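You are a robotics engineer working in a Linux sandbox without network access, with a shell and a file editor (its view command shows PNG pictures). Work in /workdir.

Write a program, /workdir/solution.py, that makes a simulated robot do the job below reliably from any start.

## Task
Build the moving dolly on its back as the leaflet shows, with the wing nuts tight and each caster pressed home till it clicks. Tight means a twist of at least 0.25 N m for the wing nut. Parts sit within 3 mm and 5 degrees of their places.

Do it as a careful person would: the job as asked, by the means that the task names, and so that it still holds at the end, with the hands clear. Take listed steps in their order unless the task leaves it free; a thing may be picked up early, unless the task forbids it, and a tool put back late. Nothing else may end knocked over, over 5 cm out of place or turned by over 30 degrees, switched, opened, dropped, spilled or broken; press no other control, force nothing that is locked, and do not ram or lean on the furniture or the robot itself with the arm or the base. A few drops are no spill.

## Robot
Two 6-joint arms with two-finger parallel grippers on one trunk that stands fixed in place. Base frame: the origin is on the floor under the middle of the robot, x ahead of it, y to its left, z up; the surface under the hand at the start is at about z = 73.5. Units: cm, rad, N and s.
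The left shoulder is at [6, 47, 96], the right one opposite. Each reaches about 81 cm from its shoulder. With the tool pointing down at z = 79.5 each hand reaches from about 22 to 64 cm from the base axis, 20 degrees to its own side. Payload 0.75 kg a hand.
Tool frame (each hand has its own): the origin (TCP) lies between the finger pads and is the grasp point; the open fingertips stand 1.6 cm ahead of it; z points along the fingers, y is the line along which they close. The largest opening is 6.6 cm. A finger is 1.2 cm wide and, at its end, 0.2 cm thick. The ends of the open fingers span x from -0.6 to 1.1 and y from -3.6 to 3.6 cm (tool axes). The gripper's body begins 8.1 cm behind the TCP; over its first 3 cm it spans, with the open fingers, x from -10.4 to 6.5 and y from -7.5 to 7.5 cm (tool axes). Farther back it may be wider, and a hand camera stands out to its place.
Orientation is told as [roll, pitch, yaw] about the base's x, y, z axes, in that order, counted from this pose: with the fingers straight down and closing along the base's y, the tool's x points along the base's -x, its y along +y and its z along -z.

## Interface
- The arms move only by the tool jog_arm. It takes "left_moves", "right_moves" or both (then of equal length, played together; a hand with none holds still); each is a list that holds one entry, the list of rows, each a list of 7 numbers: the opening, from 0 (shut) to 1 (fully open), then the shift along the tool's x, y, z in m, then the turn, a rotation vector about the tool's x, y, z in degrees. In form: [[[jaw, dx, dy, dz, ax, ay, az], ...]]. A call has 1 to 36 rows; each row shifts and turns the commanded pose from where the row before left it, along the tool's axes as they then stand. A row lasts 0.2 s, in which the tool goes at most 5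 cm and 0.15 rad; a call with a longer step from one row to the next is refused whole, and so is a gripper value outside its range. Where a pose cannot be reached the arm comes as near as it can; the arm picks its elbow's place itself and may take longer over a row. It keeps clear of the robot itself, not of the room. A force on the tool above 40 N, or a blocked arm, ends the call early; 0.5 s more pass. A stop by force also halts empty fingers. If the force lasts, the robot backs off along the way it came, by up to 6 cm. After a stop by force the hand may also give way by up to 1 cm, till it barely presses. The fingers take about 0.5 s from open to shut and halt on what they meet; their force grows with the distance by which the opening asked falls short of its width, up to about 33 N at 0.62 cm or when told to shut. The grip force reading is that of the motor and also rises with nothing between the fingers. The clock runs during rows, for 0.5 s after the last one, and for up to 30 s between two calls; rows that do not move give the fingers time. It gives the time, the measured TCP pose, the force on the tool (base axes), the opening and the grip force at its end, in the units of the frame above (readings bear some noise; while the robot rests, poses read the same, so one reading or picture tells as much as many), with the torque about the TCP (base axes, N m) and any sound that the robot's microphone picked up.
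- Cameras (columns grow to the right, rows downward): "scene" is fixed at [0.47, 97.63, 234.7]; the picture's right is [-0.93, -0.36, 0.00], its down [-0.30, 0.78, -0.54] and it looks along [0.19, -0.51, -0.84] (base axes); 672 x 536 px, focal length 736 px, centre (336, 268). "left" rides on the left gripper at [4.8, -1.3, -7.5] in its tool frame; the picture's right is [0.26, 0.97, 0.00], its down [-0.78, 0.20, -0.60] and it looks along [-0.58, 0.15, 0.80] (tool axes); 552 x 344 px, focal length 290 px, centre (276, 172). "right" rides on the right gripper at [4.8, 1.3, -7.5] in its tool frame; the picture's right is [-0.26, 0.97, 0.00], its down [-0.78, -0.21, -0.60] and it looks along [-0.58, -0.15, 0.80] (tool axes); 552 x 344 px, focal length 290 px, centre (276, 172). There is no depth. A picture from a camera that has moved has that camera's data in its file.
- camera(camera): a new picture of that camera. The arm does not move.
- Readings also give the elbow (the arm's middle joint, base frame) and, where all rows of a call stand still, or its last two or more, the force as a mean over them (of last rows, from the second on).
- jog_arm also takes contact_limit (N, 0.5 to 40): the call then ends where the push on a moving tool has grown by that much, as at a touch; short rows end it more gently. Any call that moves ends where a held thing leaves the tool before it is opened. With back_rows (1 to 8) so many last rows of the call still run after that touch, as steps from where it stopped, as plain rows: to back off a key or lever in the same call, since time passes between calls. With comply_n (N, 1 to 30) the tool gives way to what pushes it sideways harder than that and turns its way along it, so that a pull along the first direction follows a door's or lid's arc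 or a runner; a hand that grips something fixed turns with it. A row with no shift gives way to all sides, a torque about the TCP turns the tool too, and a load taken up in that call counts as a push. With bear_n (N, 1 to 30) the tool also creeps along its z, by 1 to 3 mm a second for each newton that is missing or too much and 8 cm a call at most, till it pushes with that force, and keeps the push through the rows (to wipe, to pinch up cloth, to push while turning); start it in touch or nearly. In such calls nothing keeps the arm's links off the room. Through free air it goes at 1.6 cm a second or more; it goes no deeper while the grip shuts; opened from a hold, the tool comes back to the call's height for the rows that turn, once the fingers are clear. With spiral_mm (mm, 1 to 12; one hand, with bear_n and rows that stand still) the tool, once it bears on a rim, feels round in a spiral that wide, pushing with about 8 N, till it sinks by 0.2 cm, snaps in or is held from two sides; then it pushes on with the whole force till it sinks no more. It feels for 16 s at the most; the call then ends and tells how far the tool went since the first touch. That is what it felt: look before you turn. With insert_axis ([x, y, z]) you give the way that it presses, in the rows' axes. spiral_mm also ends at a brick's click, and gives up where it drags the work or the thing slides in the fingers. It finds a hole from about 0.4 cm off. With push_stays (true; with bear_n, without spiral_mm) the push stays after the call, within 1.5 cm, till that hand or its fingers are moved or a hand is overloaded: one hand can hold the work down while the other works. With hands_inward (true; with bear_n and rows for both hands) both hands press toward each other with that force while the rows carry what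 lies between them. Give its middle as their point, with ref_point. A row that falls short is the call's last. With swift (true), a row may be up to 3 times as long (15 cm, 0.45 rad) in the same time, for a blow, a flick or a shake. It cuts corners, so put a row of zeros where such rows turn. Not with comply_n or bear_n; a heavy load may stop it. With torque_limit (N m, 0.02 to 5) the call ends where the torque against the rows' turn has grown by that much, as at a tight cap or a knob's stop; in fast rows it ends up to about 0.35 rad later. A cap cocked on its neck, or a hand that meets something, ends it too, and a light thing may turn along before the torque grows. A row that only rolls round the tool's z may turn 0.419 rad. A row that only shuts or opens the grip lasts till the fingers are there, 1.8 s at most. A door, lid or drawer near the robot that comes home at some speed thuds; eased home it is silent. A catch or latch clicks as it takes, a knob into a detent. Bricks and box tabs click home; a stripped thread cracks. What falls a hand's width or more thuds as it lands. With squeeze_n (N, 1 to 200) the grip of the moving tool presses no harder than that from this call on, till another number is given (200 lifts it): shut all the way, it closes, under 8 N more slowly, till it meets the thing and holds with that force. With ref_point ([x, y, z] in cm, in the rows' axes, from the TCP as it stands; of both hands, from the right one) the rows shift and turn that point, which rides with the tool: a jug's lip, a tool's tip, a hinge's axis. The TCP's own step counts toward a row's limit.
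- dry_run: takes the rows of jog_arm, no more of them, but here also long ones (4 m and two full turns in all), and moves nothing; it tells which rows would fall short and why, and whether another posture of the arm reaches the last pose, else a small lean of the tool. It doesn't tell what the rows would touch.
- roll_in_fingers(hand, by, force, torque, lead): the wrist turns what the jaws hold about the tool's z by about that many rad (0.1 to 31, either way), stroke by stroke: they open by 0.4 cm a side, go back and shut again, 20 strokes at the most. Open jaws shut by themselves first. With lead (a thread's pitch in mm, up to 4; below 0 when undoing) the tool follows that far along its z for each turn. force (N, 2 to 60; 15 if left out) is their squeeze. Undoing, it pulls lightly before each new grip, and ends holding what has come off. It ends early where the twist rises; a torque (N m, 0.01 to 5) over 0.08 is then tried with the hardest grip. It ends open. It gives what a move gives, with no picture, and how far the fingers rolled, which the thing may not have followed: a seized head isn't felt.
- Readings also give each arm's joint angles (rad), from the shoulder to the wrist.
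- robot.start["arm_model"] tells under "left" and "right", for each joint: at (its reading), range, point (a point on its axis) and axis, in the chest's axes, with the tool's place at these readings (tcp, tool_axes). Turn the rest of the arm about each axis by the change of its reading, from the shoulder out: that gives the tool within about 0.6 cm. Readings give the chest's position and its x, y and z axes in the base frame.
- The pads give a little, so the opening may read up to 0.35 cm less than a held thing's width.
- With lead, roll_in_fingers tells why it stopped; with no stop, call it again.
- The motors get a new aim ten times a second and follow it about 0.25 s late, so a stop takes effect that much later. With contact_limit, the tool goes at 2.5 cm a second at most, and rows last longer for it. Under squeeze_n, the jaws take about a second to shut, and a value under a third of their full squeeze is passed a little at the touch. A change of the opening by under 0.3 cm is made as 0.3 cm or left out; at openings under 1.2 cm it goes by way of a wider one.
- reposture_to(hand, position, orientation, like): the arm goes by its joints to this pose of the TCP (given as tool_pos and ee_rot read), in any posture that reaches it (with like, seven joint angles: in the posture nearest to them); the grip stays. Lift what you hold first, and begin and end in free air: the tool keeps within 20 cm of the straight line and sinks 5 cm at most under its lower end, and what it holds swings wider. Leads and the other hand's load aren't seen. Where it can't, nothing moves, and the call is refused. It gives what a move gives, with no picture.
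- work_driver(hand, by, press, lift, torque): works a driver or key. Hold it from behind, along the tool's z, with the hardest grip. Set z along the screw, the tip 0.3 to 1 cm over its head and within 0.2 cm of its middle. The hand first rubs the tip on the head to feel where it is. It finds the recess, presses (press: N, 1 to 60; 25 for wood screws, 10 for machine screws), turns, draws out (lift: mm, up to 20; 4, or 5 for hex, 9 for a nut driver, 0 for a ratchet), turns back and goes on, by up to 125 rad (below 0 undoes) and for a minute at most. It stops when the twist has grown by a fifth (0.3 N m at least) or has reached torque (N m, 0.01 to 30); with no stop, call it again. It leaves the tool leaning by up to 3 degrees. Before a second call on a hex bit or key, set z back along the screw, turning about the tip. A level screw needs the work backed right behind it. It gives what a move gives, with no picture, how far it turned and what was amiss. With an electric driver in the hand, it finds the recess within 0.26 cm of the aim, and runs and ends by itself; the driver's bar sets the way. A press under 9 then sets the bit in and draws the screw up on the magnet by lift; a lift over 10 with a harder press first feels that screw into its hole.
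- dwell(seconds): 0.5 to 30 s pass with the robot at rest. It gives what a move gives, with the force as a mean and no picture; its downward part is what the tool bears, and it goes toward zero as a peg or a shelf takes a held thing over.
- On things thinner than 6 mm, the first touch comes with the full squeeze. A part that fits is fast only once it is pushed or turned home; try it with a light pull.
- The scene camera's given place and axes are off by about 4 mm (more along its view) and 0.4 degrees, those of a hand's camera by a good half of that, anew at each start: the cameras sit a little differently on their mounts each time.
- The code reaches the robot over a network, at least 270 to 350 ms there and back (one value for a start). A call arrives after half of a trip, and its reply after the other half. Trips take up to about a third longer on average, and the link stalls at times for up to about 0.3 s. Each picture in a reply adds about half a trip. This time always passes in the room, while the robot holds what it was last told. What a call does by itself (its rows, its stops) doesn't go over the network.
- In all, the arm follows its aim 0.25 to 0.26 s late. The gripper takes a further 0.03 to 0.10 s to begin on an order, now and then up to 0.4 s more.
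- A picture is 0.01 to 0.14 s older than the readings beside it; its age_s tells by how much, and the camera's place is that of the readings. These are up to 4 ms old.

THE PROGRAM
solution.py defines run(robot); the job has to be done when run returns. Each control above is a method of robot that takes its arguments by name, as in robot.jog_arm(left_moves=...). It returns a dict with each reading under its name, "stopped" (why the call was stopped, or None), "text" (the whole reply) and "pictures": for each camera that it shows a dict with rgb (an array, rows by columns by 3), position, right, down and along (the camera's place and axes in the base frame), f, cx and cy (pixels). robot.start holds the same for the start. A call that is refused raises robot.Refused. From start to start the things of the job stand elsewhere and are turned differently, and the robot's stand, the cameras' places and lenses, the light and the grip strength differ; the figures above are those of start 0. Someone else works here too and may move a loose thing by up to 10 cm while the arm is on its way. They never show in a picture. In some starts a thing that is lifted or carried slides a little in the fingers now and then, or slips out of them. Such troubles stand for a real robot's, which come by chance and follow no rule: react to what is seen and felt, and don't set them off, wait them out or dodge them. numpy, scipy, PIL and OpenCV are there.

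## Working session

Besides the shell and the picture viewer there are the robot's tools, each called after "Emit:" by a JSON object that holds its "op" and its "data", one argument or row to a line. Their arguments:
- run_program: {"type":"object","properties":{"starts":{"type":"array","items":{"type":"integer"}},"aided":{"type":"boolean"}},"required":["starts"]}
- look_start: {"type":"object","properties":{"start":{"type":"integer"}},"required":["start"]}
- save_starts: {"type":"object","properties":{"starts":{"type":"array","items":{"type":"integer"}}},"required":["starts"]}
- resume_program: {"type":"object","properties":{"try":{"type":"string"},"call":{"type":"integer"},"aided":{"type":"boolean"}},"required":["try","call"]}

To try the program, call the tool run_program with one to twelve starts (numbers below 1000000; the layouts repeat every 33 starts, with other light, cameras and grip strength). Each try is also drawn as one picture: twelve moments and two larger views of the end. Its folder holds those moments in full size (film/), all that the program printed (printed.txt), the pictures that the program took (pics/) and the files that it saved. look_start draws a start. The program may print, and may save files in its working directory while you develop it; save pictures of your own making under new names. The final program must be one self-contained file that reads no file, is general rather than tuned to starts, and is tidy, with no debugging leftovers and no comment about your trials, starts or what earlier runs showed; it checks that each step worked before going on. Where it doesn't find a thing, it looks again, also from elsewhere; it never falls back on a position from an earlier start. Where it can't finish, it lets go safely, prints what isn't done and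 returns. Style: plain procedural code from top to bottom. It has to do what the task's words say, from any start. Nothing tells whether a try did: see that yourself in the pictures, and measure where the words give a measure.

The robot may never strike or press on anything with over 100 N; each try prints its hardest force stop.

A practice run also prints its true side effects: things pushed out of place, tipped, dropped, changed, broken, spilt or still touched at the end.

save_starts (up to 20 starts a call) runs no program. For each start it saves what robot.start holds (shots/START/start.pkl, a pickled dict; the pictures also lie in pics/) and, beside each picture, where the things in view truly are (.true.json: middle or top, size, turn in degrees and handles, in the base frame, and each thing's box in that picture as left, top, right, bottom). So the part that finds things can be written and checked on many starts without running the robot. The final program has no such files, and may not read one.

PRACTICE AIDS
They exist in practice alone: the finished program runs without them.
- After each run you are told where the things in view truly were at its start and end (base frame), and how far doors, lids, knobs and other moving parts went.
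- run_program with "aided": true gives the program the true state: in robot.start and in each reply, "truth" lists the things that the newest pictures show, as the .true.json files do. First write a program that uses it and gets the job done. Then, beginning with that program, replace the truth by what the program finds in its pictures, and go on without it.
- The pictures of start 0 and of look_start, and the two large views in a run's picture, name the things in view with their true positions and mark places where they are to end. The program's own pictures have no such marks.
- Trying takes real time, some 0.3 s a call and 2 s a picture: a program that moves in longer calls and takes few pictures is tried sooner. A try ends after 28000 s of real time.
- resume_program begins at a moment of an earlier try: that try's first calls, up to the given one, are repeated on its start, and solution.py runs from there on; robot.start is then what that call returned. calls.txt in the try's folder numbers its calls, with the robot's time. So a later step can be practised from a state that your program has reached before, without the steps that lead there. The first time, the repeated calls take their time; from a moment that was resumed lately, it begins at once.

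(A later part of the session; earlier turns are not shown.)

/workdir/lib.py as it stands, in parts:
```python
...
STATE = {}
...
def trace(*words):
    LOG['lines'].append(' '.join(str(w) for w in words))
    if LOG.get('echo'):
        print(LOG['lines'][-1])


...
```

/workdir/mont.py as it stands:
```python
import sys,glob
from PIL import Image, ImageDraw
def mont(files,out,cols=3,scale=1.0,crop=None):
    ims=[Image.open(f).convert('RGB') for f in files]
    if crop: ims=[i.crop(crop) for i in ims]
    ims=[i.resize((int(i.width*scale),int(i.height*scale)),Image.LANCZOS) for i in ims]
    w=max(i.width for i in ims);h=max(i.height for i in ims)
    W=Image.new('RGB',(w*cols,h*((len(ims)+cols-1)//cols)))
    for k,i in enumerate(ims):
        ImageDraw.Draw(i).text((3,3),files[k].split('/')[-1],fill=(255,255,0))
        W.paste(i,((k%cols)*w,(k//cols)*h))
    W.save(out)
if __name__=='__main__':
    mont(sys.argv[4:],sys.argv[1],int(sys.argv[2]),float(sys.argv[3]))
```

Emit:
{"op": "run_program", "data": {
  "starts": [17,19,0,15],
  "aided": true
}}

```text
start 17: the program ran to its end; ended at 2074 s after 958 calls; force stops 1, the hardest at 40 N; side effects: none; picture: runs/023_start17/film.png
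truly, at the start (base frame, cm): dolly deck middle [36.1, -0.3, 76.1], turned -91.0 degrees; dolly spine middle [18.4, 1.7, 74.3], turned -90.0 degrees; dolly rail middle [39.2, 26.4, 75.7], turned 96.0 degrees; dolly rail middle [31.2, 37.9, 75.7], turned -76.0 degrees; bumper ring middle [21.0, -33.4, 74.2], turned -73.0 degrees; bumper ring middle [29.2, -33.8, 74.2], turned -101.0 degrees; bumper ring middle [44.9, -33.8, 74.2], turned -89.0 degrees; bumper ring middle [67.1, -36.1, 74.2], turned -48.0 degrees; wing nut middle [25.0, -26.2, 74.7], turned 4.0 degrees; stem caster middle [26.4, -42.0, 78.6], turned 90.0 degrees; wing nut middle [32.6, -25.1, 74.7], turned -78.0 degrees; stem caster middle [34.8, -51.5, 75.1], turned -17.0 degrees; stem caster middle [23.9, -53.2, 75.1], turned 180.0 degrees; wing nut middle [55.3, -30.5, 74.7], turned 55.0 degrees; stem caster middle [46.0, -55.2, 75.1], turned 175.0 degrees; caster stand middle [37.5, -43.0, 75.2], turned -90.0 degrees
truly, at the end (base frame, cm): dolly deck middle [36.7, 0.1, 76.1], turned -92.0 degrees; dolly spine middle [36.6, 0.2, 76.1], turned 88.0 degrees; dolly rail middle [37.3, 16.6, 77.5], turned 88.0 degrees; dolly rail middle [36.2, -16.4, 77.5], turned 88.0 degrees; bumper ring middle [27.0, 17.0, 78.8], turned 63.0 degrees; bumper ring middle [25.8, -16.0, 78.8], turned -112.0 degrees; bumper ring middle [46.4, -16.7, 78.8], turned -139.0 degrees; bumper ring middle [47.5, 16.4, 78.8], turned -128.0 degrees; wing nut middle [41.4, 16.6, 79.3], turned 9.0 degrees; stem caster middle [47.3, -16.3, 81.4], turned 28.0 degrees; wing nut middle [32.0, -16.4, 79.3], turned -66.0 degrees; stem caster middle [25.1, -16.8, 81.4], turned -136.0 degrees; wing nut middle [33.0, 16.8, 79.3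], turned 7.0 degrees; stem caster middle [26.3, 16.3, 81.4], turned -137.0 degrees; wing nut middle [40.3, -16.6, 79.3], turned -85.0 degrees; stem caster middle [46.9, 17.1, 81.4], turned 131.0 degrees
The dolly is built.

start 19: the program ran to its end; ended at 505 s after 184 calls; force stops 0; side effects: none; picture: runs/023_start19/film.png
truly, at the start (base frame, cm): dolly deck middle [48.6, 10.6, 76.1], turned -94.0 degrees; dolly spine middle [27.3, 6.0, 74.3], turned -92.0 degrees; dolly rail middle [48.8, 35.9, 75.7], turned -87.0 degrees; dolly rail middle [47.1, 53.6, 75.7], turned 25.0 degrees; bumper ring middle [34.6, -24.2, 74.2], turned -90.0 degrees; bumper ring middle [42.9, -24.5, 74.2], turned -85.0 degrees; bumper ring middle [44.4, -16.1, 74.2], turned 76.0 degrees; bumper ring middle [54.2, -15.2, 74.2], turned 116.0 degrees; wing nut middle [34.8, -17.1, 74.7], turned -164.0 degrees; stem caster middle [36.4, -32.0, 78.6], turned 90.0 degrees; wing nut middle [42.9, -41.0, 74.7], turned 164.0 degrees; stem caster middle [51.9, -23.4, 75.1], turned -107.0 degrees; wing nut middle [32.6, -40.6, 74.7], turned 8.0 degrees; stem caster middle [69.2, -24.8, 75.1], turned -138.0 degrees; wing nut middle [61.2, -16.8, 74.7], turned 86.0 degrees; stem caster middle [73.3, -34.6, 75.1], turned 8.0 degrees
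truly, at the end (base frame, cm): dolly deck middle [47.2, 11.1, 76.1], turned -94.0 degrees; dolly spine middle [47.1, 11.2, 76.1], turned -94.0 degrees; dolly rail middle [48.4, 27.7, 77.5], turned -94.0 degrees; dolly rail middle [46.1, -5.5, 77.5], turned -94.0 degrees; bumper ring middle [34.6, -24.2, 74.2], turned -90.0 degrees; bumper ring middle [42.9, -24.5, 74.2], turned -85.0 degrees; bumper ring middle [44.4, -16.1, 74.2], turned 76.0 degrees; bumper ring middle [54.2, -15.2, 74.2], turned 116.0 degrees; wing nut middle [34.8, -17.1, 74.7], turned -164.0 degrees; stem caster middle [36.4, -32.0, 78.6], turned 90.0 degrees; wing nut middle [42.9, -41.0, 74.7], turned 164.0 degrees; stem caster middle [51.9, -23.4, 75.1], turned -107.0 degrees; wing nut middle [32.6, -40.6, 74.7], turned 8.0 degrees; stem caster middle [69.2, -24.8, 75.1], turned -138.0 degrees; wing nut middle [61.2, -16.8, 74.7], turned 86.0 degrees; stem caster middle [73.3, -34.6, 75.1], turned 8.0 degrees
Not done: 4 of the 4 wing nuts not mounted; 4 of the 4 bumper rings not mounted; 4 of the 4 casters not mounted

start 0: the program ran to its end; ended at 1727 s after 696 calls; force stops 3, the hardest at 48 N; side effects: none; picture: runs/023_start0/film.png
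truly, at the start (base frame, cm): dolly deck middle [41.8, -0.2, 76.1], turned -87.0 degrees; dolly spine middle [22.9, 0.3, 74.3], turned -89.0 degrees; dolly rail middle [39.1, 25.0, 75.7], turned -90.0 degrees; dolly rail middle [45.4, 42.1, 75.7], turned -168.0 degrees; bumper ring middle [24.1, -34.7, 74.2], turned -90.0 degrees; bumper ring middle [35.7, -51.7, 74.2], turned 115.0 degrees; bumper ring middle [48.4, -54.8, 74.2], turned 92.0 degrees; bumper ring middle [62.6, -37.2, 74.2], turned -143.0 degrees; stem caster middle [40.3, -34.2, 75.1], turned 1.0 degrees; wing nut middle [22.5, -44.3, 74.7], turned -167.0 degrees; stem caster middle [38.8, -42.0, 78.6], turned 90.0 degrees; wing nut middle [44.0, -24.7, 74.7], turned 53.0 degrees; stem caster middle [32.8, -55.9, 75.4], turned 57.0 degrees; wing nut middle [50.5, -24.4, 74.7], turned -166.0 degrees; stem caster middle [44.4, -29.8, 75.2], turned 138.0 degrees; caster stand middle [42.5, -43.0, 75.2], turned -90.0 degrees
truly, at the end (base frame, cm): dolly deck middle [42.4, 0.4, 76.1], turned -86.0 degrees; dolly spine middle [42.4, 0.4, 76.1], turned 94.0 degrees; dolly rail middle [43.7, -16.2, 77.5], turned 94.0 degrees; dolly rail middle [41.1, 16.9, 77.5], turned -86.0 degrees; bumper ring middle [24.1, -34.7, 74.2], turned -90.0 degrees; bumper ring middle [35.7, -51.7, 74.2], turned 115.0 degrees; bumper ring middle [48.4, -54.8, 74.2], turned 92.0 degrees; bumper ring middle [62.6, -37.2, 74.2], turned -143.0 degrees; wing nut middle [39.4, -16.4, 79.3], turned -23.0 degrees; stem caster middle [39.9, -34.3, 75.2], turned 2.0 degrees; wing nut middle [37.8, -15.0, 78.8], turned -127.0 degrees; stem caster middle [38.8, -42.0, 78.6], turned 90.0 degrees; wing nut middle [34.0, -27.1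, 74.2], turned 117.0 degrees; stem caster middle [32.8, -55.9, 75.4], turned 57.0 degrees; wing nut middle [47.8, -15.8, 79.3], turned -110.0 degrees; stem caster middle [44.4, -29.8, 75.2], turned 138.0 degrees
Not done: 3 of the 4 wing nuts not mounted; 4 of the 4 bumper rings not mounted; 4 of the 4 casters not mounted

start 15: the program ran to its end; ended at 1781 s after 815 calls; force stops 1, the hardest at 48 N; side effects: none; picture: runs/023_start15/film.png
truly, at the start (base frame, cm): dolly deck middle [44.1, -6.0, 76.1], turned -86.0 degrees; dolly spine middle [23.9, -5.8, 74.3], turned -83.0 degrees; dolly rail middle [45.7, 22.6, 75.7], turned 72.0 degrees; dolly rail middle [44.3, 40.1, 75.7], turned 77.0 degrees; bumper ring middle [39.3, -39.9, 74.2], turned 19.0 degrees; bumper ring middle [70.7, -42.1, 74.2], turned 118.0 degrees; bumper ring middle [47.0, -31.3, 74.2], turned -42.0 degrees; bumper ring middle [56.2, -38.8, 74.2], turned -6.0 degrees; wing nut middle [61.6, -55.1, 74.7], turned 80.0 degrees; stem caster middle [33.9, -51.7, 77.6], turned 76.0 degrees; wing nut middle [40.1, -29.5, 74.7], turned -87.0 degrees; stem caster middle [24.1, -55.2, 75.1], turned 17.0 degrees; stem caster middle [36.9, -59.2, 75.1], turned 77.0 degrees; wing nut middle [63.1, -37.1, 74.7], turned 177.0 degrees; stem caster middle [32.4, -30.8, 75.1], turned -100.0 degrees; caster stand middle [42.5, -48.0, 75.2], turned -90.0 degrees
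truly, at the end (base frame, cm): dolly deck middle [44.2, -5.9, 76.1], turned -86.0 degrees; dolly spine middle [44.1, -5.9, 76.1], turned 94.0 degrees; dolly rail middle [45.4, -22.4, 77.5], turned -86.0 degrees; dolly rail middle [43.0, 10.7, 77.5], turned -86.0 degrees; bumper ring middle [53.3, 11.4, 78.8], turned 163.0 degrees; bumper ring middle [32.8, 10.1, 78.8], turned -172.0 degrees; bumper ring middle [35.1, -23.1, 78.8], turned -90.0 degrees; bumper ring middle [55.7, -21.8, 78.8], turned 96.0 degrees; wing nut middle [49.5, -22.2, 79.3], turned 61.0 degrees; stem caster middle [54.9, -22.3, 81.4], turned -146.0 degrees; wing nut middle [41.1, -22.7, 79.3], turned -94.0 degrees; stem caster middle [35.9, -22.5, 81.4], turned 35.0 degrees; wing nut middle [47.2, 11.0, 79.3], turned -171.0 degrees; stem caster middle [52.5, 12.0, 81.4], turned 142.0 degrees; wing nut middle [38.9, 10.4, 79.3], turned 85.0 degrees; stem caster middle [32.1, 9.3, 81.4], turned -132.0 degrees
The dolly is built.
```

```bash
cd /workdir && cat > sum.sh <<'E'
#!/bin/bash
# short story of a run
grep -E "^(PLAN|REPLAN|MISHAPS|LOST|FORGET|RETRY|STATE done|tips|TIME|seat cost inf)|force on the tool passed|left the tool|blocked|out of reach|heard: [^s]" runs/$1/trace.txt | sed 's/ off\[[^]]*\]//; s/stopped in row [0-9]* ([a-z]* hand)://; s/(the readings.*//; s/ roll 0.00//; s/ None$//; s/^STATE //; s/  */ /g' | cut -c1-125 | awk '{ if ($0!=p) print; p=$0 }'
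E
chmod +x sum.sh; for s in 19 0; do echo == $s; ./sum.sh 023_start$s; done; grep -h TIME runs/023_start1[57]/trace.txt
```

```text
== 19
PLAN spine [27.4 6.1 74.28] left cost 0.7 width 3.0 lean 0
tips left 1.6140081083603466 11.999999999999966
done1 call 114
PLAN rail [47.12 53.75 73.5 ] left cost 4.5 width 4.6 lean 32
done2 call 143
PLAN rail [48.79 35.94 73.5 ] left cost 0.4 width 4.6 lean 0
done3 call 172
PLAN nut [ 35.13 -17.08 73.51] left cost inf width 1.7 lean 0
MISHAPS 2
PLAN nut [ 43.33 -40.96 73.51] left cost inf width 1.7 lean 0
MISHAPS 4
PLAN nut [ 61.47 -16.76 73.5 ] left cost inf width 1.7 lean 0
MISHAPS 6
PLAN nut [ 32.92 -40.65 73.51] left cost inf width 1.7 lean 0
MISHAPS 8
PLAN nut [ 35.07 -17.03 73.51] left cost inf width 1.7 lean 0
MISHAPS 10
PLAN nut [ 43.32 -40.92 73.51] left cost inf width 1.7 lean 0
MISHAPS 12
TIME cpu 154 jog 296 camera 41
== 0
PLAN spine [22.3 0.52 74.29] left cost 7.6 width 3.0 roll 0.13 lean 0
done1 call 109
PLAN rail [38.48 25.47 73.43] left cost 6.6 width 4.6 lean 0 [32.95 -0.45 75.34]
PLAN rail [32.98 -0.19 75.53] right cost 1.0 width 4.6 lean 0
done2 call 149
PLAN rail [44.74 42.48 73.46] left cost 0.5 width 4.6 lean 0
done3 call 177
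PLAN nut [ 50.1 -24.25 73.5 ] right cost 0.4 width 1.7 lean 0
done4 call 259
PLAN nut [ 30.59 -29.11 73.5 ] right cost 1.1 width 1.7 lean 0
MISHAPS 1
PLAN nut [ 43.66 -24.49 73.51] right cost 9.8 width 1.7 roll -0.13 lean 0
REPLAN
MISHAPS 2
PLAN nut [ 38.05 -16.91 77.95] left cost inf width 1.7 lean 140
MISHAPS 4
PLAN nut [ 22.12 -44.23 73.5 ] right cost 11.0 width 1.7 lean 32 [35. -8. 75.35]
MISHAPS 4
PLAN nut [35.13 -7.77 75.31] right cost 4.1 width 1.7 lean 0
 r1216 [39.23 -18.28 81.16] w1.45/33 F[-1 -1 3] Mz0.07 [1.0 0.5] the force on the tool passed its limit at 48 N 
MISHAPS 5
PLAN nut [ 37.66 -16.61 77.74] left cost inf width 1.7 lean 119
MISHAPS 7
PLAN nut [ 40.18 -27.59 73.51] right cost 4.3 width 1.7 lean 0
 r1423 [38.30 -16.75 82.13] w1.45/33 F[-3 -3 1] Mz0.04 [1.0 -0.1] the force on the tool passed its limit at 48 N 
 r1428 [38.40 -16.79 82.11] w1.45/33 F[-3 -3 5] Mz0.03 [1.3 1.0] the force on the tool passed its limit at 44 N 
MISHAPS 8
PLAN nut [ 43.63 -24.46 73.5 ] right cost 11.9 width 4.2 roll -0.13 lean 0
MISHAPS 9
PLAN nut [ 39.75 -15.83 76.63] left cost inf width 1.7 lean 119
MISHAPS 11
TIME cpu 396 jog 1229 camera 170
TIME cpu 220 jog 1817 camera 128
TIME cpu 187 jog 2131 camera 156
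```

```bash
cd /workdir && F='^refit\|^travel\|^rejected\|take_in'; awk '/^tips/{f=1} /STATE done1/{f=0} f' runs/023_start19/trace.txt | grep -v "$F" | cut -c1-150; echo; awk '/STATE done4/{f=1} /^MISHAPS 1/{f=0} f' runs/023_start0/trace.txt | grep -v "$F\|^nudged\|^deck moved" | cut -c1-130 | head -90
```

```text
tips left 1.6140081083603466 11.999999999999966
   l339 [51.71 12.01 81.73] off[-0.10 0.06 -0.02] w6.60/0 F[-8 6 2] Mz-0.05 [1.0 -0.6] 
view 51 assembly deck 0.86/83 spine 0.62/116
deck moved [-0.01, -0.023, 0.054, -0.0, -0.001, -0.001]
   l341 [51.83 11.94 81.74] off[0.01 -0.01 0.00] w0.00/26 F[-2 1 2] Mz-0.02 [1.0 0.7] 
   l343 [51.65 11.24 78.72] off[-0.13 0.10 0.14] w0.00/26 F[-10 7 2] Mz-0.08 [1.0 -1.0] 
   l345 [51.71 10.92 77.70] off[0.08 -0.05 0.24] w0.00/26 F[-5 4 2] Mz-0.05 [1.0 -0.0] 
nudged [ 0.16 -0.13  0.26]
   l346 [51.55 11.02 77.27] off[0.08 -0.04 0.01] w0.00/26 F[6 -4 -1] Mz-0.05 [-0.1 0.8] 
nudged [ 0.   -0.03 -0.17]
   l347 [51.47 11.04 77.19] off[-0.04 0.04 -0.17] w0.00/26 F[-8 5 -0] Mz0.04 [0.3 -1.1] 
nudged [-0.09 -0.01 -0.25]
   l351 [49.17 12.08 78.22] off[1.68 0.93 0.48] w0.00/26 F[18 -8 -1] Mz0.04 [-0.1 1.7] 
   l352 [49.26 12.16 78.26] off[0.03 0.04 0.00] w0.00/26 F[6 -4 -1] Mz-0.07 [-0.2 1.0] 
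   l354 [49.41 13.05 82.59] off[0.11 -0.15 -0.04] w0.00/26 F[10 -7 -3] Mz0.06 [-1.0 1.1] 
   l356 [49.31 13.28 82.57] off[0.06 0.01 -0.00] w6.59/0 F[10 -7 -4] Mz-0.04 [-1.1 0.7] 
   l358 [45.52 15.23 93.76] off[0.00 -0.09 0.04] w6.59/0 F[10 -7 -1] Mz-0.01 [-1.1 1.1] 
view 52 assembly deck 0.96/139 spine 1.00/106
deck moved [-0.496, 1.892, -0.008, 0.001, 0.0, 0.002]

STATE done4 call 259
PLAN nut [ 30.59 -29.11  73.5 ] right cost 1.1 width 1.7 roll 0.00 lean 0 None
   r604 [30.49 -29.02 80.06] off[-0.05 0.07 -0.00] w6.58/0 F[4 3 -4] Mz0.02 [-1.0 0.5] 
view 101 refit nut 0.91/64
moved [ 0.01 -0.   -0.02  0.   -0.   -0.  ]
   r607 [30.36 -29.13 78.01] off[0.03 0.01 0.04] w3.08/0 F[1 1 3] Mz-0.04 [0.9 0.9] 
view 102 refit nut 0.90/62
moved [ 0.02 -0.02 -0.    0.    0.    0.  ]
   r609 [30.51 -29.02 76.69] off[-0.01 -0.10 0.00] w3.08/0 F[-3 -3 2] Mz-0.03 [0.8 -1.1] 
   r611 [30.58 -28.96 75.44] off[0.04 -0.06 -0.00] w3.08/0 F[-2 -3 3] Mz-0.03 [1.0 -0.8] 
   r613 [30.54 -28.88 75.42] off[-0.01 0.01 0.00] w1.55/33 F[-3 -2 2] Mz-0.02 [0.9 -1.0] 
   r614 [30.55 -28.87 79.86] off[0.01 0.00 -0.06] w1.55/33 F[1 1 -5] Mz0.09 [-0.8 -0.4] 
view 103 grip nut 0.81/46
slid 1 [-0.04, 0.01, -0.01, 0.0, 0.0, -0.0]
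seat cost 0.9
   r619 [38.07 -16.96 83.81] off[-0.08 -0.07 0.10] w1.55/34 F[-5 -6 0] Mz-0.04 [1.0 -1.1] 
view 104 grip nut 0.88/71
slid 1 [-0.01, -0.01, 0.01, 0.0, -0.0, -0.03]
view 105 assembly deck 0.95/7 spine 1.00/41 rail 0.92/77 rail 0.00/0
   r621 [38.17 -16.81 82.39] off[-0.06 0.01 0.02] w1.55/33 F[0 -0 2] Mz-0.03 [0.7 0.5] 
view 106 grip nut 0.83/76
slid 1 [0.0, -0.0, -0.0, 0.0, -0.0, -0.0]
view 107 assembly deck 1.00/1 spine 1.00/39 rail 0.95/79 rail 0.00/0
   r623 [38.17 -16.89 81.54] off[-0.03 0.03 0.06] w1.55/33 F[-5 -5 1] Mz0.04 [0.7 -1.2] 
STATE nut5 in call 273
   r626 [38.36 -16.75 80.71] off[0.24 0.23 0.28] w1.55/32 F[-0 -0 6] Mz-0.07 [1.3 1.3] 
lower [-0.192, -0.177, 0.588, -0.007, 0.001, 0.009] 3.2
   r630 [38.49 -17.41 80.67] off[0.24 -0.36 0.20] w1.45/33 F[-5 -7 16] Mz0.07 [2.1 1.6] 
started [-0.237, 0.532, 0.546, 0.043, -0.064, 2.554] 12.8
   r631 [38.60 -17.32 80.84] off[-0.00 0.00 -0.00] w1.45/33 F[-5 -4 0] Mz0.00 [0.8 -1.0] 
   r633 [38.62 -17.26 80.91] off[-0.04 -0.04 0.00] w5.85/0 F[1 -1 -1] Mz0.05 [0.2 0.0] 
view 108 assembly deck 0.00/0 spine 1.00/16 rail 0.88/72 rail 0.00/0
view 109 nut nut 0.19/90
nut [-0.006, 0.006, -0.009, -0.0, -0.001, -0.278] height 0.58
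   r635 [38.59 -17.36 85.03] off[-0.04 -0.07 -0.36] w5.85/0 F[0 -1 -4] Mz0.04 [-0.9 -1.1] 
```

```bash
cd /workdir && for r in 021_start3 022_start12 023_start17 023_start15 023_start0; do awk '/^STATE nut.* in/{f=1; s=""} f&&/^lower/{s=s" L"$2$3$4" F"$NF} f&&/^started/{s=s" | S"$2$3$4$5$6" F"$NF} f&&/^view.* nut nut/{s=s" | "$NF} f&&/^nut \[/{print s, "h",$NF; f=0}' runs/$r/trace.txt; done; python3 - <<'E'
from mont import mont
r='runs/023_start0/f%03d.jpg'
mont([r%k for k in (106,107,109,110)],'v/a.png',2,0.85)
E
```

```text
 L[0.057,-0.036,0.716, F4.6 | S[-0.051,0.038,0.646,0.023,0.02, F2.7 | 0.64/89 h 0.58
 L[-0.045,-0.129,0.587, F6.5 | S[0.041,-0.105,0.554,0.015,0.049, F4.2 | 0.73/90 h 0.56
 L[0.083,0.07,0.679, F0.4 L[0.089,0.109,0.599, F2.8 | S[0.021,0.175,0.545,-0.023,0.025, F0.7 | 0.81/97 h 0.60
 L[-0.083,-0.155,0.626, F7.8 | S[0.004,-0.202,0.573,0.053,0.031, F0.9 | 0.79/101 h 0.64
 L[-0.143,0.054,0.542, F1.0 L[-0.13,0.054,0.533, F2.6 | S[-0.085,0.006,0.562,-0.035,-0.046, F-2.1 | 0.85/91 h 0.56
 L[0.004,-0.073,0.648, F2.2 L[-0.004,-0.089,0.638, F3.7 | S[-0.033,-0.077,0.569,0.011,-0.027, F2.1 | 0.87/90 h 0.52
 L[0.02,0.002,0.762, F6.7 | S[0.241,-0.038,0.711,-0.014,0.001, F5.4 | 0.60/100 h 0.55
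 L[0.102,0.089,0.653, F2.4 L[0.099,0.074,0.642, F8.7 | S[0.222,0.074,0.521,-0.051,-0.014, F9.2 | 0.82/103 h 0.52
 L[-0.097,-0.054,0.567, F1.7 L[-0.087,-0.05,0.557, F6.8 | S[0.082,-0.138,0.517,-0.004,0.016, F5.7 | 0.83/90 h 0.55
 L[-0.073,0.036,0.636, F-4.2 L[-0.073,0.036,0.646, F-2.2 L[-0.072,0.026,0.586, F-1.1 L[-0.071,0.036,0.476, F2.7 | S[0.228,-0.07,0.421,0.038,-0.033, F4.0 | 0.73/93 h 0.56
 L[0.127,0.0,0.471, F-1.0 L[0.127,0.0,0.471, F4.3 | S[-0.111,-0.016,0.407,0.018,0.012, F5.5 | 0.82/98 h 0.52
 L[0.08,0.075,0.607, F6.0 | S[-0.03,0.031,0.544,0.019,0.011, F8.0 | 0.79/97 h 0.59
 L[-0.227,-0.078,0.691, F-1.0 L[-0.231,-0.091,0.691, F2.0 L[-0.282,-0.095,0.622, F3.6 | S[0.567,-0.518,0.475,-0.005,0.145, F-3.0 | 0.86/87 h 0.58
 L[0.06,-0.012,0.561, F0.0 L[0.052,-0.024,0.55, F6.0 | S[-0.073,0.147,0.523,0.067,0.014, F6.7 | 0.72/96 h 0.58
 L[-0.031,-0.021,0.533, F5.1 | S[0.025,-0.017,0.51,-0.027,0.007, F2.6 | 0.66/96 h 0.54
 L[0.03,-0.042,0.604, F4.5 | S[-0.475,0.075,0.528,0.32,-0.039, F-0.6 | 0.80/102 h 0.54
 L[-0.075,0.035,0.609, F7.6 | S[-0.003,0.072,0.547,-0.039,0.024, F5.4 | 0.83/86 h 0.53
 L[-0.192,-0.177,0.588, F3.2 | S[-0.237,0.532,0.546,0.043,-0.064, F12.8 | 0.19/90 h 0.58
 L[-0.871,-0.261,1.52, F35.8 | S[-0.698,1.559,0.95,-0.155,-0.056, F0.1 | 0.12/73 h 0.63
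 L[0.233,0.303,2.008, F1.9 L[0.25,0.314,2.018, F2.8 | S[-0.191,0.192,2.081,-0.047,-0.016, F0.4 | 0.14/91 h 0.66
 L[-0.137,0.057,0.477, F6.8 | S[3.268,0.476,-0.238,-0.087,-1.536, F9.8 | 0.23/53 h -0.02
```

View /workdir/v/a.png

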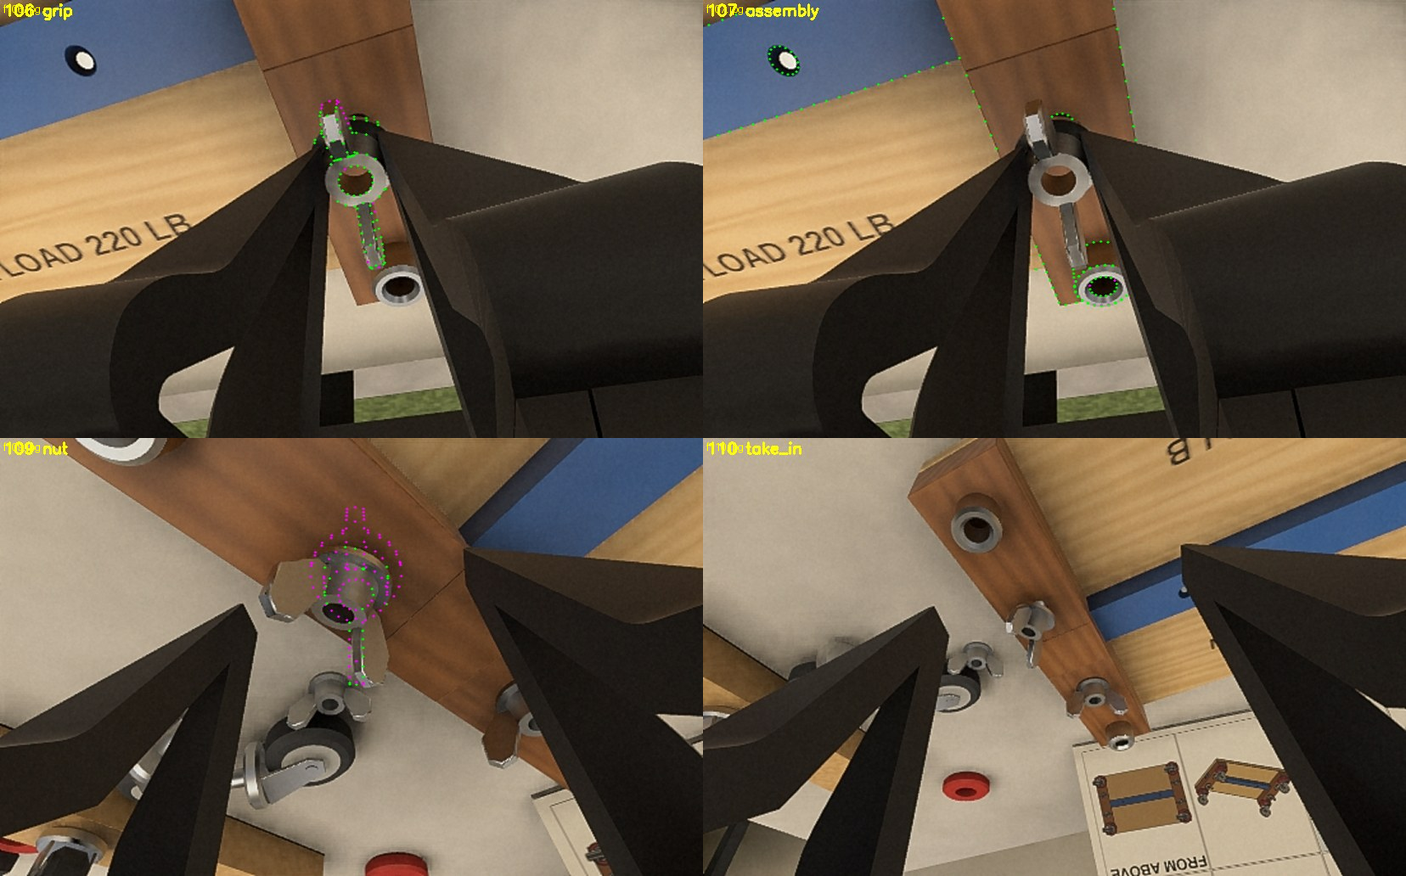

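```bash
cd /workdir && for s in 17 15; do echo == $s; ./sum.sh 023_start$s | grep -v "^done" ; done
```

```text
== 17
PLAN spine [18.63 1.34 74.32] left cost inf width 3.0 lean 0
tips right 2.796021699903693 11.999999999999966
tips left 1.1878526432573107 24.000000000000007
MISHAPS 2
PLAN spine [20.07 0.9 74.4 ] left cost inf width 3.0 lean 1
tips left 0.4175685438494231 11.999999999999966
MISHAPS 4
PLAN spine [20.45 0.58 74.44] left cost inf width 3.0 lean 1
tips left 0.4078806673707646 11.999999999999966
MISHAPS 6
PLAN spine [20.68 0.39 74.4 ] left cost inf width 3.0 lean 1
tips left 0.40777072400945014 11.999999999999966
MISHAPS 8
PLAN spine [21.14 0.15 74.43] left cost 15.6 width 3.0 roll -0.25 lean 1
 l368 [22.55 0.54 79.24] w3.78/0 F[0 -2 2] Mz-0.05 [0.9 1.1] left hand out of reach, approached as far as the arm can: row 2 
PLAN rail [31.63 37.67 73.49] left cost 6.7 width 4.6 lean 10 [28.49 -0.2 75.26]
PLAN rail [28.5 -0.07 75.42] right cost 0.8 width 4.6 lean 0
PLAN rail [39.55 26.53 73.58] left cost 3.1 width 4.6 lean 10
PLAN nut [ 49.18 -25.63 73.5 ] right cost 0.4 width 1.7 lean 0
FORGET nut [ 49.18 -25.63 73.51]
MISHAPS 1
PLAN nut [ 55.39 -31.11 73.5 ] right cost 0.8 width 1.7 lean 0
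PLAN nut [ 32.83 -25.46 73.5 ] right cost 0.8 width 1.7 lean 0
 r751 [32.18 -16.68 80.77] w1.44/30 F[-0 -1 -1] Mz-0.03 [0.1 -0.2] the force on the tool passed its limit at 40 N 
PLAN nut [ 25.1 -26.43 73.46] right cost 6.8 width 1.7 lean 10 [28.5 0.12 75.29]
PLAN nut [28.5 0.02 75.3 ] left cost 0.4 width 1.7 lean 0
PLAN nut [ 55.2 -24.91 73.51] right cost 8.0 width 1.7 lean 10 [28.53 0.16 75.34]
PLAN nut [28.65 0.07 75.32] left cost 0.5 width 1.7 lean 0
MISHAPS 1
PLAN nut [28.47 0.16 75.33] left cost 0.5 width 1.7 lean 0
PLAN ring [ 45.03 -34.01 74.19] right cost 0.4 width 5.6 lean 0
PLAN ring [ 29.38 -34.07 74.2 ] right cost 0.8 width 5.6 lean 10
PLAN ring [ 67.09 -36.76 74.18] right cost 7.9 width 5.6 lean 20 [28.42 0.14 76.02]
PLAN ring [28.69 0.06 76.1 ] left cost 0.2 width 5.6 lean 0
PLAN ring [ 21.08 -33.7 74.24] right cost 8.5 width 5.6 lean 32 [28.57 0.03 76.01]
PLAN ring [46.14 -7.89 75.97] left cost 3.6 width 5.6 lean 32
PLAN caster [ 26.54 -43.62 76.93] right cost 0.6 width 5.0 lean 21
PLAN caster [38.48 28.01 74.28] left cost 2.8 width 5.0 lean 23
FORGET caster [38.48 28.01 74.28]
MISHAPS 1
PLAN caster [ 34.37 -49.96 75.48] right cost 5.9 width 5.0 roll -0.13 lean 44
PLAN caster [ 46.77 -57.21 75.43] right cost 13.6 width 5.0 roll 0.25 lean 40
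seat cost inf
MISHAPS 1
PLAN caster [ 45.97 -26.05 75.39] right cost 8.8 width 5.0 lean 46
seat cost inf
MISHAPS 2
PLAN caster [ 45.76 -26.21 75.39] right cost 8.7 width 5.0 lean 46
 r1877 [46.49 16.52 83.69] w4.83/30 F[0 2 14] Mz0.04 [1.9 2.4] right hand out of reach, approached as far as the arm can: row
tips left 0.1315953347528201 0.0
PLAN caster [ 24.9 -55.31 75.53] right cost 15.7 width 5.0 roll 0.25 lean 40
RETRY
seat cost inf
MISHAPS 1
PLAN caster [ 40.61 -32.57 75.35] right cost 7.1 width 5.0 lean 46
TIME cpu 187 jog 2131 camera 156
== 15
PLAN spine [23.83 -5.96 74.24] right cost 4.8 width 3.0 roll -0.13 lean 0
PLAN rail [45.88 22.23 73.45] left cost 6.0 width 4.6 lean 0 [35.28 0.35 75.28]
PLAN rail [35.38 0.51 75.39] right cost 0.5 width 4.6 lean 0
PLAN rail [44.83 39.71 73.5 ] left cost 0.4 width 4.6 lean 0
PLAN nut [ 60.95 -56.06 73.5 ] right cost 0.5 width 1.7 lean 0
PLAN nut [ 40.06 -30.08 73.51] right cost 1.1 width 1.7 lean 0
PLAN nut [ 62.87 -38.39 73.47] right cost 6.8 width 1.7 lean 10 [35.41 0.42 75.34]
FORGET nut [ 62.87 -38.39 73.51]
MISHAPS 1
PLAN nut [ 25.68 -35.75 73.5 ] right cost 9.4 width 1.7 lean 20 [35.41 0.42 75.34]
 r880 [25.88 -36.05 75.38] w1.46/33 F[-0 1 3] Mz-0.10 [1.0 0.4] the force on the tool passed its limit at 48 N 
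MISHAPS 1
PLAN nut [35.47 0.43 75.35] left cost 1.3 width 1.7 lean 0
PLAN nut [ 67.83 -38.11 73.51] right cost 14.6 width 1.7 lean 20 [24. -2. 73.51]
PLAN nut [23.65 -1.86 73.56] left cost 5.7 width 4.2 roll 0.13 lean 0
PLAN ring [ 55.91 -39.99 74.17] right cost 0.4 width 5.6 lean 0
PLAN ring [ 46.86 -32.1 74.18] right cost 0.6 width 5.6 lean 0
PLAN ring [ 39.02 -40.72 74.18] right cost 6.9 width 5.6 lean 10 [24. -2. 74.2]
PLAN ring [24.11 -1.98 74.25] left cost 0.6 width 5.6 lean 10
PLAN ring [ 70.21 -43. 74.14] right cost 2.7 width 5.6 lean 20
PLAN caster [ 33.23 -52.58 75.37] right cost 0.4 width 5.0 lean 6
PLAN caster [ 22.24 -54.62 75.46] right cost 6.6 width 5.0 roll -0.13 lean 44
PLAN caster [ 34.7 -60.28 75.45] right cost 8.8 width 5.0 roll -0.13 lean 44
PLAN caster [ 33.9 -30.68 75.5 ] right cost 16.8 width 5.0 lean 9 [ 39.85 -14.26 77.24]
PLAN caster [ 40.08 -14.11 77.28] right cost 4.3 width 5.0 lean 45
TIME cpu 220 jog 1817 camera 128
```

```bash
cd /workdir; wc -l src/*.py; cat build.py; cat sum.sh; cat res.py; cat src/x9.py; cat src/dev.py
```

```text
    94 src/dev.py
   150 src/p1_geometry.py
   165 src/p2_shapes.py
   172 src/p3_vision.py
    88 src/p4_room.py
   243 src/p5_moves.py
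   134 src/p6a_looks.py
   332 src/p6b_finding.py
   159 src/p7_plans.py
   482 src/p8_skills.py
   173 src/p9_job.py
    55 src/x1.py
    96 src/x2.py
    54 src/x3.py
    48 src/x4.py
    22 src/x5.py
    38 src/x6.py
    46 src/x7.py
     7 src/x8.py
    22 src/x9.py
    27 src/xlib.py
  2607 total
import sys,glob,re
def source(parts,dev=True):
    s=''.join(open(p).read() for p in parts)
    if not dev: s=''.join(l for l in s.splitlines(True) if '# DEV' not in l)
    return s
if __name__=='__main__':
    a=sys.argv[1:]
    core=sorted(glob.glob('/workdir/src/p*.py'))
    if a==['final']: s=source(core,False)
    else: s=source(core+['/workdir/src/dev.py']+a)
    open('/workdir/solution.py','w').write(s)
    open('/workdir/lib.py','w').write(source(core+['/workdir/src/dev.py']))
    compile(s,'solution.py','exec')
#!/bin/bash
# short story of a run
grep -E "^(PLAN|REPLAN|MISHAPS|LOST|FORGET|RETRY|STATE done|tips|TIME|seat cost inf)|force on the tool passed|left the tool|blocked|out of reach|heard: [^s]" runs/$1/trace.txt | sed 's/ off\[[^]]*\]//; s/stopped in row [0-9]* ([a-z]* hand)://; s/(the readings.*//; s/ roll 0.00//; s/ None$//; s/^STATE //; s/  */ /g' | cut -c1-125 | awk '{ if ($0!=p) print; p=$0 }'
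"""res.py RUN_startS:tag ... -> sets RESUME in x9.py, builds, prints the calls to resume from"""
import sys,re,os
R={}
for a in sys.argv[1:]:
    run,tag=a.split(':')
    lines=open(f'runs/{run}/trace.txt').read().split('\n')
    n=[int(l.split()[-1]) for l in lines if l.startswith('STATE '+tag+' call')][-1]
    calls=[l.split() for l in open(f'runs/{run}/calls.txt') if l[0].isdigit()]
    base=[l for l in lines if l.startswith('BASE')]
    if base:
        t0=float(base[0].split()[1]); k=min(range(len(calls)),key=lambda i:abs(float(calls[i][1])-t0)); n+=int(calls[k][0])
    t=[float(c[1]) for c in calls if int(c[0])==n][0]
    R[t]=(run,tag); print(run,tag,'call',n,'time',t)
s=open('src/x9.py').read()
open('src/x9.py','w').write(re.sub(r'RESUME = .*',f'RESUME = {R}',s,count=1))
os.system('python3 build.py src/x9.py')


RESUME = {}
whole_run = run


def run(robot):
    try:
        if robot.start['time'] > 1:
            resume(robot, *RESUME[min(RESUME, key=lambda t: abs(t - robot.start['time']))])
            for k, v in dict(clicked=False, doubts=[], missed=(45, -35)).items():
                STATE.setdefault(k, v)
            STATE.setdefault('deck shifted', False)
            built = build()
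            clear_away()
            if built:
                look_over()
            report()
        else:
            whole_run(robot)
    finally:
        trace_save()


import pickle, os, time
LOG = dict(lines=[], views=[], n=0)
np.set_printoptions(precision=2, suppress=True, linewidth=200)


def trace(*words):
    LOG['lines'].append(' '.join(str(w) for w in words))
    if LOG.get('echo'):
        print(LOG['lines'][-1])


def trace_reply(hand, reply, q, felt):
    arm = STATE[hand]
    off = tool_of(hand)[:3, 3] - tool_at(hand, q)[:3, 3]
    extra = [l.split('; the commanded')[0][:110] for l in reply['text'].split('\n') if not l.startswith(('time', 'stops so far', 'left_', 'right_', 'chest', 'left joints', 'right joints'))]
    LOG.setdefault('raw', []).append(dict(hand=hand, expected=q, q=arm['q'], F=arm['force'], M=arm['torque'], way=arm['way'], felt=felt, held=(held_by(hand) or {}).get('kind'), t=reply['time'], stopped=reply['stopped']))
    f = lambda v, n=2: '[' + ' '.join('%.*f' % (n, x) for x in v) + ']'
    trace('  ', hand[0] + '%.0f' % reply['time'], f(tool_of(hand)[:3, 3]), 'off' + f(off), 'w%.2f/%.0f' % (arm['width'], arm['grasp']), 'F' + f(arm['force'], 0), 'Mz%.2f' % arm['torque'][2], f(felt[1:3], 1), ' | '.join(extra))


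def trace_view(tag, view, *things):
    LOG['n'] += 1
    im = cv2.resize(view['rgb'], None, fx=1.5, fy=1.5, interpolation=cv2.INTER_CUBIC)
    d = STATE.pop('drawn', None)
    if d:
        for p, g in zip(d['pixels'], d['good']):
            cv2.circle(im, tuple(np.round(((p + .5) * 1.5 - .5) * 16).astype(int)), 14, (0, 255, 0) if g else (255, 0, 255), -1, cv2.LINE_AA, 4)
    words = ' '.join('%s %.2f/%.0f' % (t['kind'], t.get('match', 0), t.get('seen', 0)) for t in things)
    cv2.putText(im, '%d %s' % (LOG['n'], tag), (4, 18), 0, 0.6, (255, 255, 0), 2)
    trace('view', LOG['n'], tag, words)
    if not LOG.get('nosave'):
        cv2.imwrite('f%03d.jpg' % LOG['n'], im[..., ::-1], [cv2.IMWRITE_JPEG_QUALITY, 88])
        LOG['views'].append(dict(n=LOG['n'], tag=tag, view={k: v for k, v in view.items() if k not in ('rgb', 'image')},
                                 png=cv2.imencode('.png', view['rgb'])[1], things=[dict(t) for t in STATE['things']], used=[dict(t) for t in things]))


def trace_look(tag, view):
    STATE.pop('drawn', None)
    trace_view(tag, view)


def trace_save():
    trace('TIME cpu %.0f jog %.0f camera %.0f' % (time.process_time(), LOG.get('jog_arm', 0), LOG.get('camera', 0)))
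    open('trace.txt', 'w').write('\n'.join(LOG['lines']) + '\n')
    pickle.dump(dict(views=LOG['views'], states=LOG.get('states'), raw=LOG.get('raw')), open('trace.pkl', 'wb'))


def trace_state(tag):
    LOG.setdefault('states', {})[tag] = pickle.dumps({k: v for k, v in STATE.items() if k not in ('robot', 'drawn')})
    trace('STATE', tag, 'call', LOG.get('calls'))


class Counted:
    def __init__(self, robot):
        self.robot = robot

    def __getattr__(self, name):
        item = getattr(self.robot, name)
        if name in ('start', 'Refused'):
            return item

        def call(**kw):
            t0 = time.time()
            reply = item(**kw)
            LOG[name] = LOG.get(name, 0) + time.time() - t0
            LOG['calls'] = LOG.get('calls', 0) + 1
            return reply
        return call


def resume(robot, run, tag):
    STATE.update(pickle.loads(pickle.load(open('/workdir/runs/%s/trace.pkl' % run, 'rb'))['states'][tag]), robot=Counted(robot))
    take_reading(robot.start)
    trace('BASE', robot.start['time'])
    for hand in SIDE:
        STATE[hand].update(way=felt_way(hand), order=order_for(hand, STATE[hand]['q'], felt_way(hand)))


KIND_OF = {'dolly deck': 'deck', 'dolly spine': 'spine', 'dolly rail': 'rail', 'wing nut': 'nut', 'bumper ring': 'ring', 'stem caster': 'caster', 'caster stand': 'stand'}


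def truth_things(truth):
    out = []
    for t in truth:
        kind = KIND_OF[t['name']]
        yaw = np.radians(t['yaw'])
        T = flat_at(*t['centre'][:2], yaw) @ shift(z={'spine': 0.8, 'ring': 0.7}.get(kind, 0))
        if kind == 'caster':
            T = shift(*t['centre']) @ rz(yaw) @ rx(np.radians(t['tilt'])) @ shift(-1.05, 0, -1.7)
        if not any(o['kind'] == kind and apart(o['T'], T) < 1 for o in out):
            out.append(new_thing(kind, T))
    return out
```

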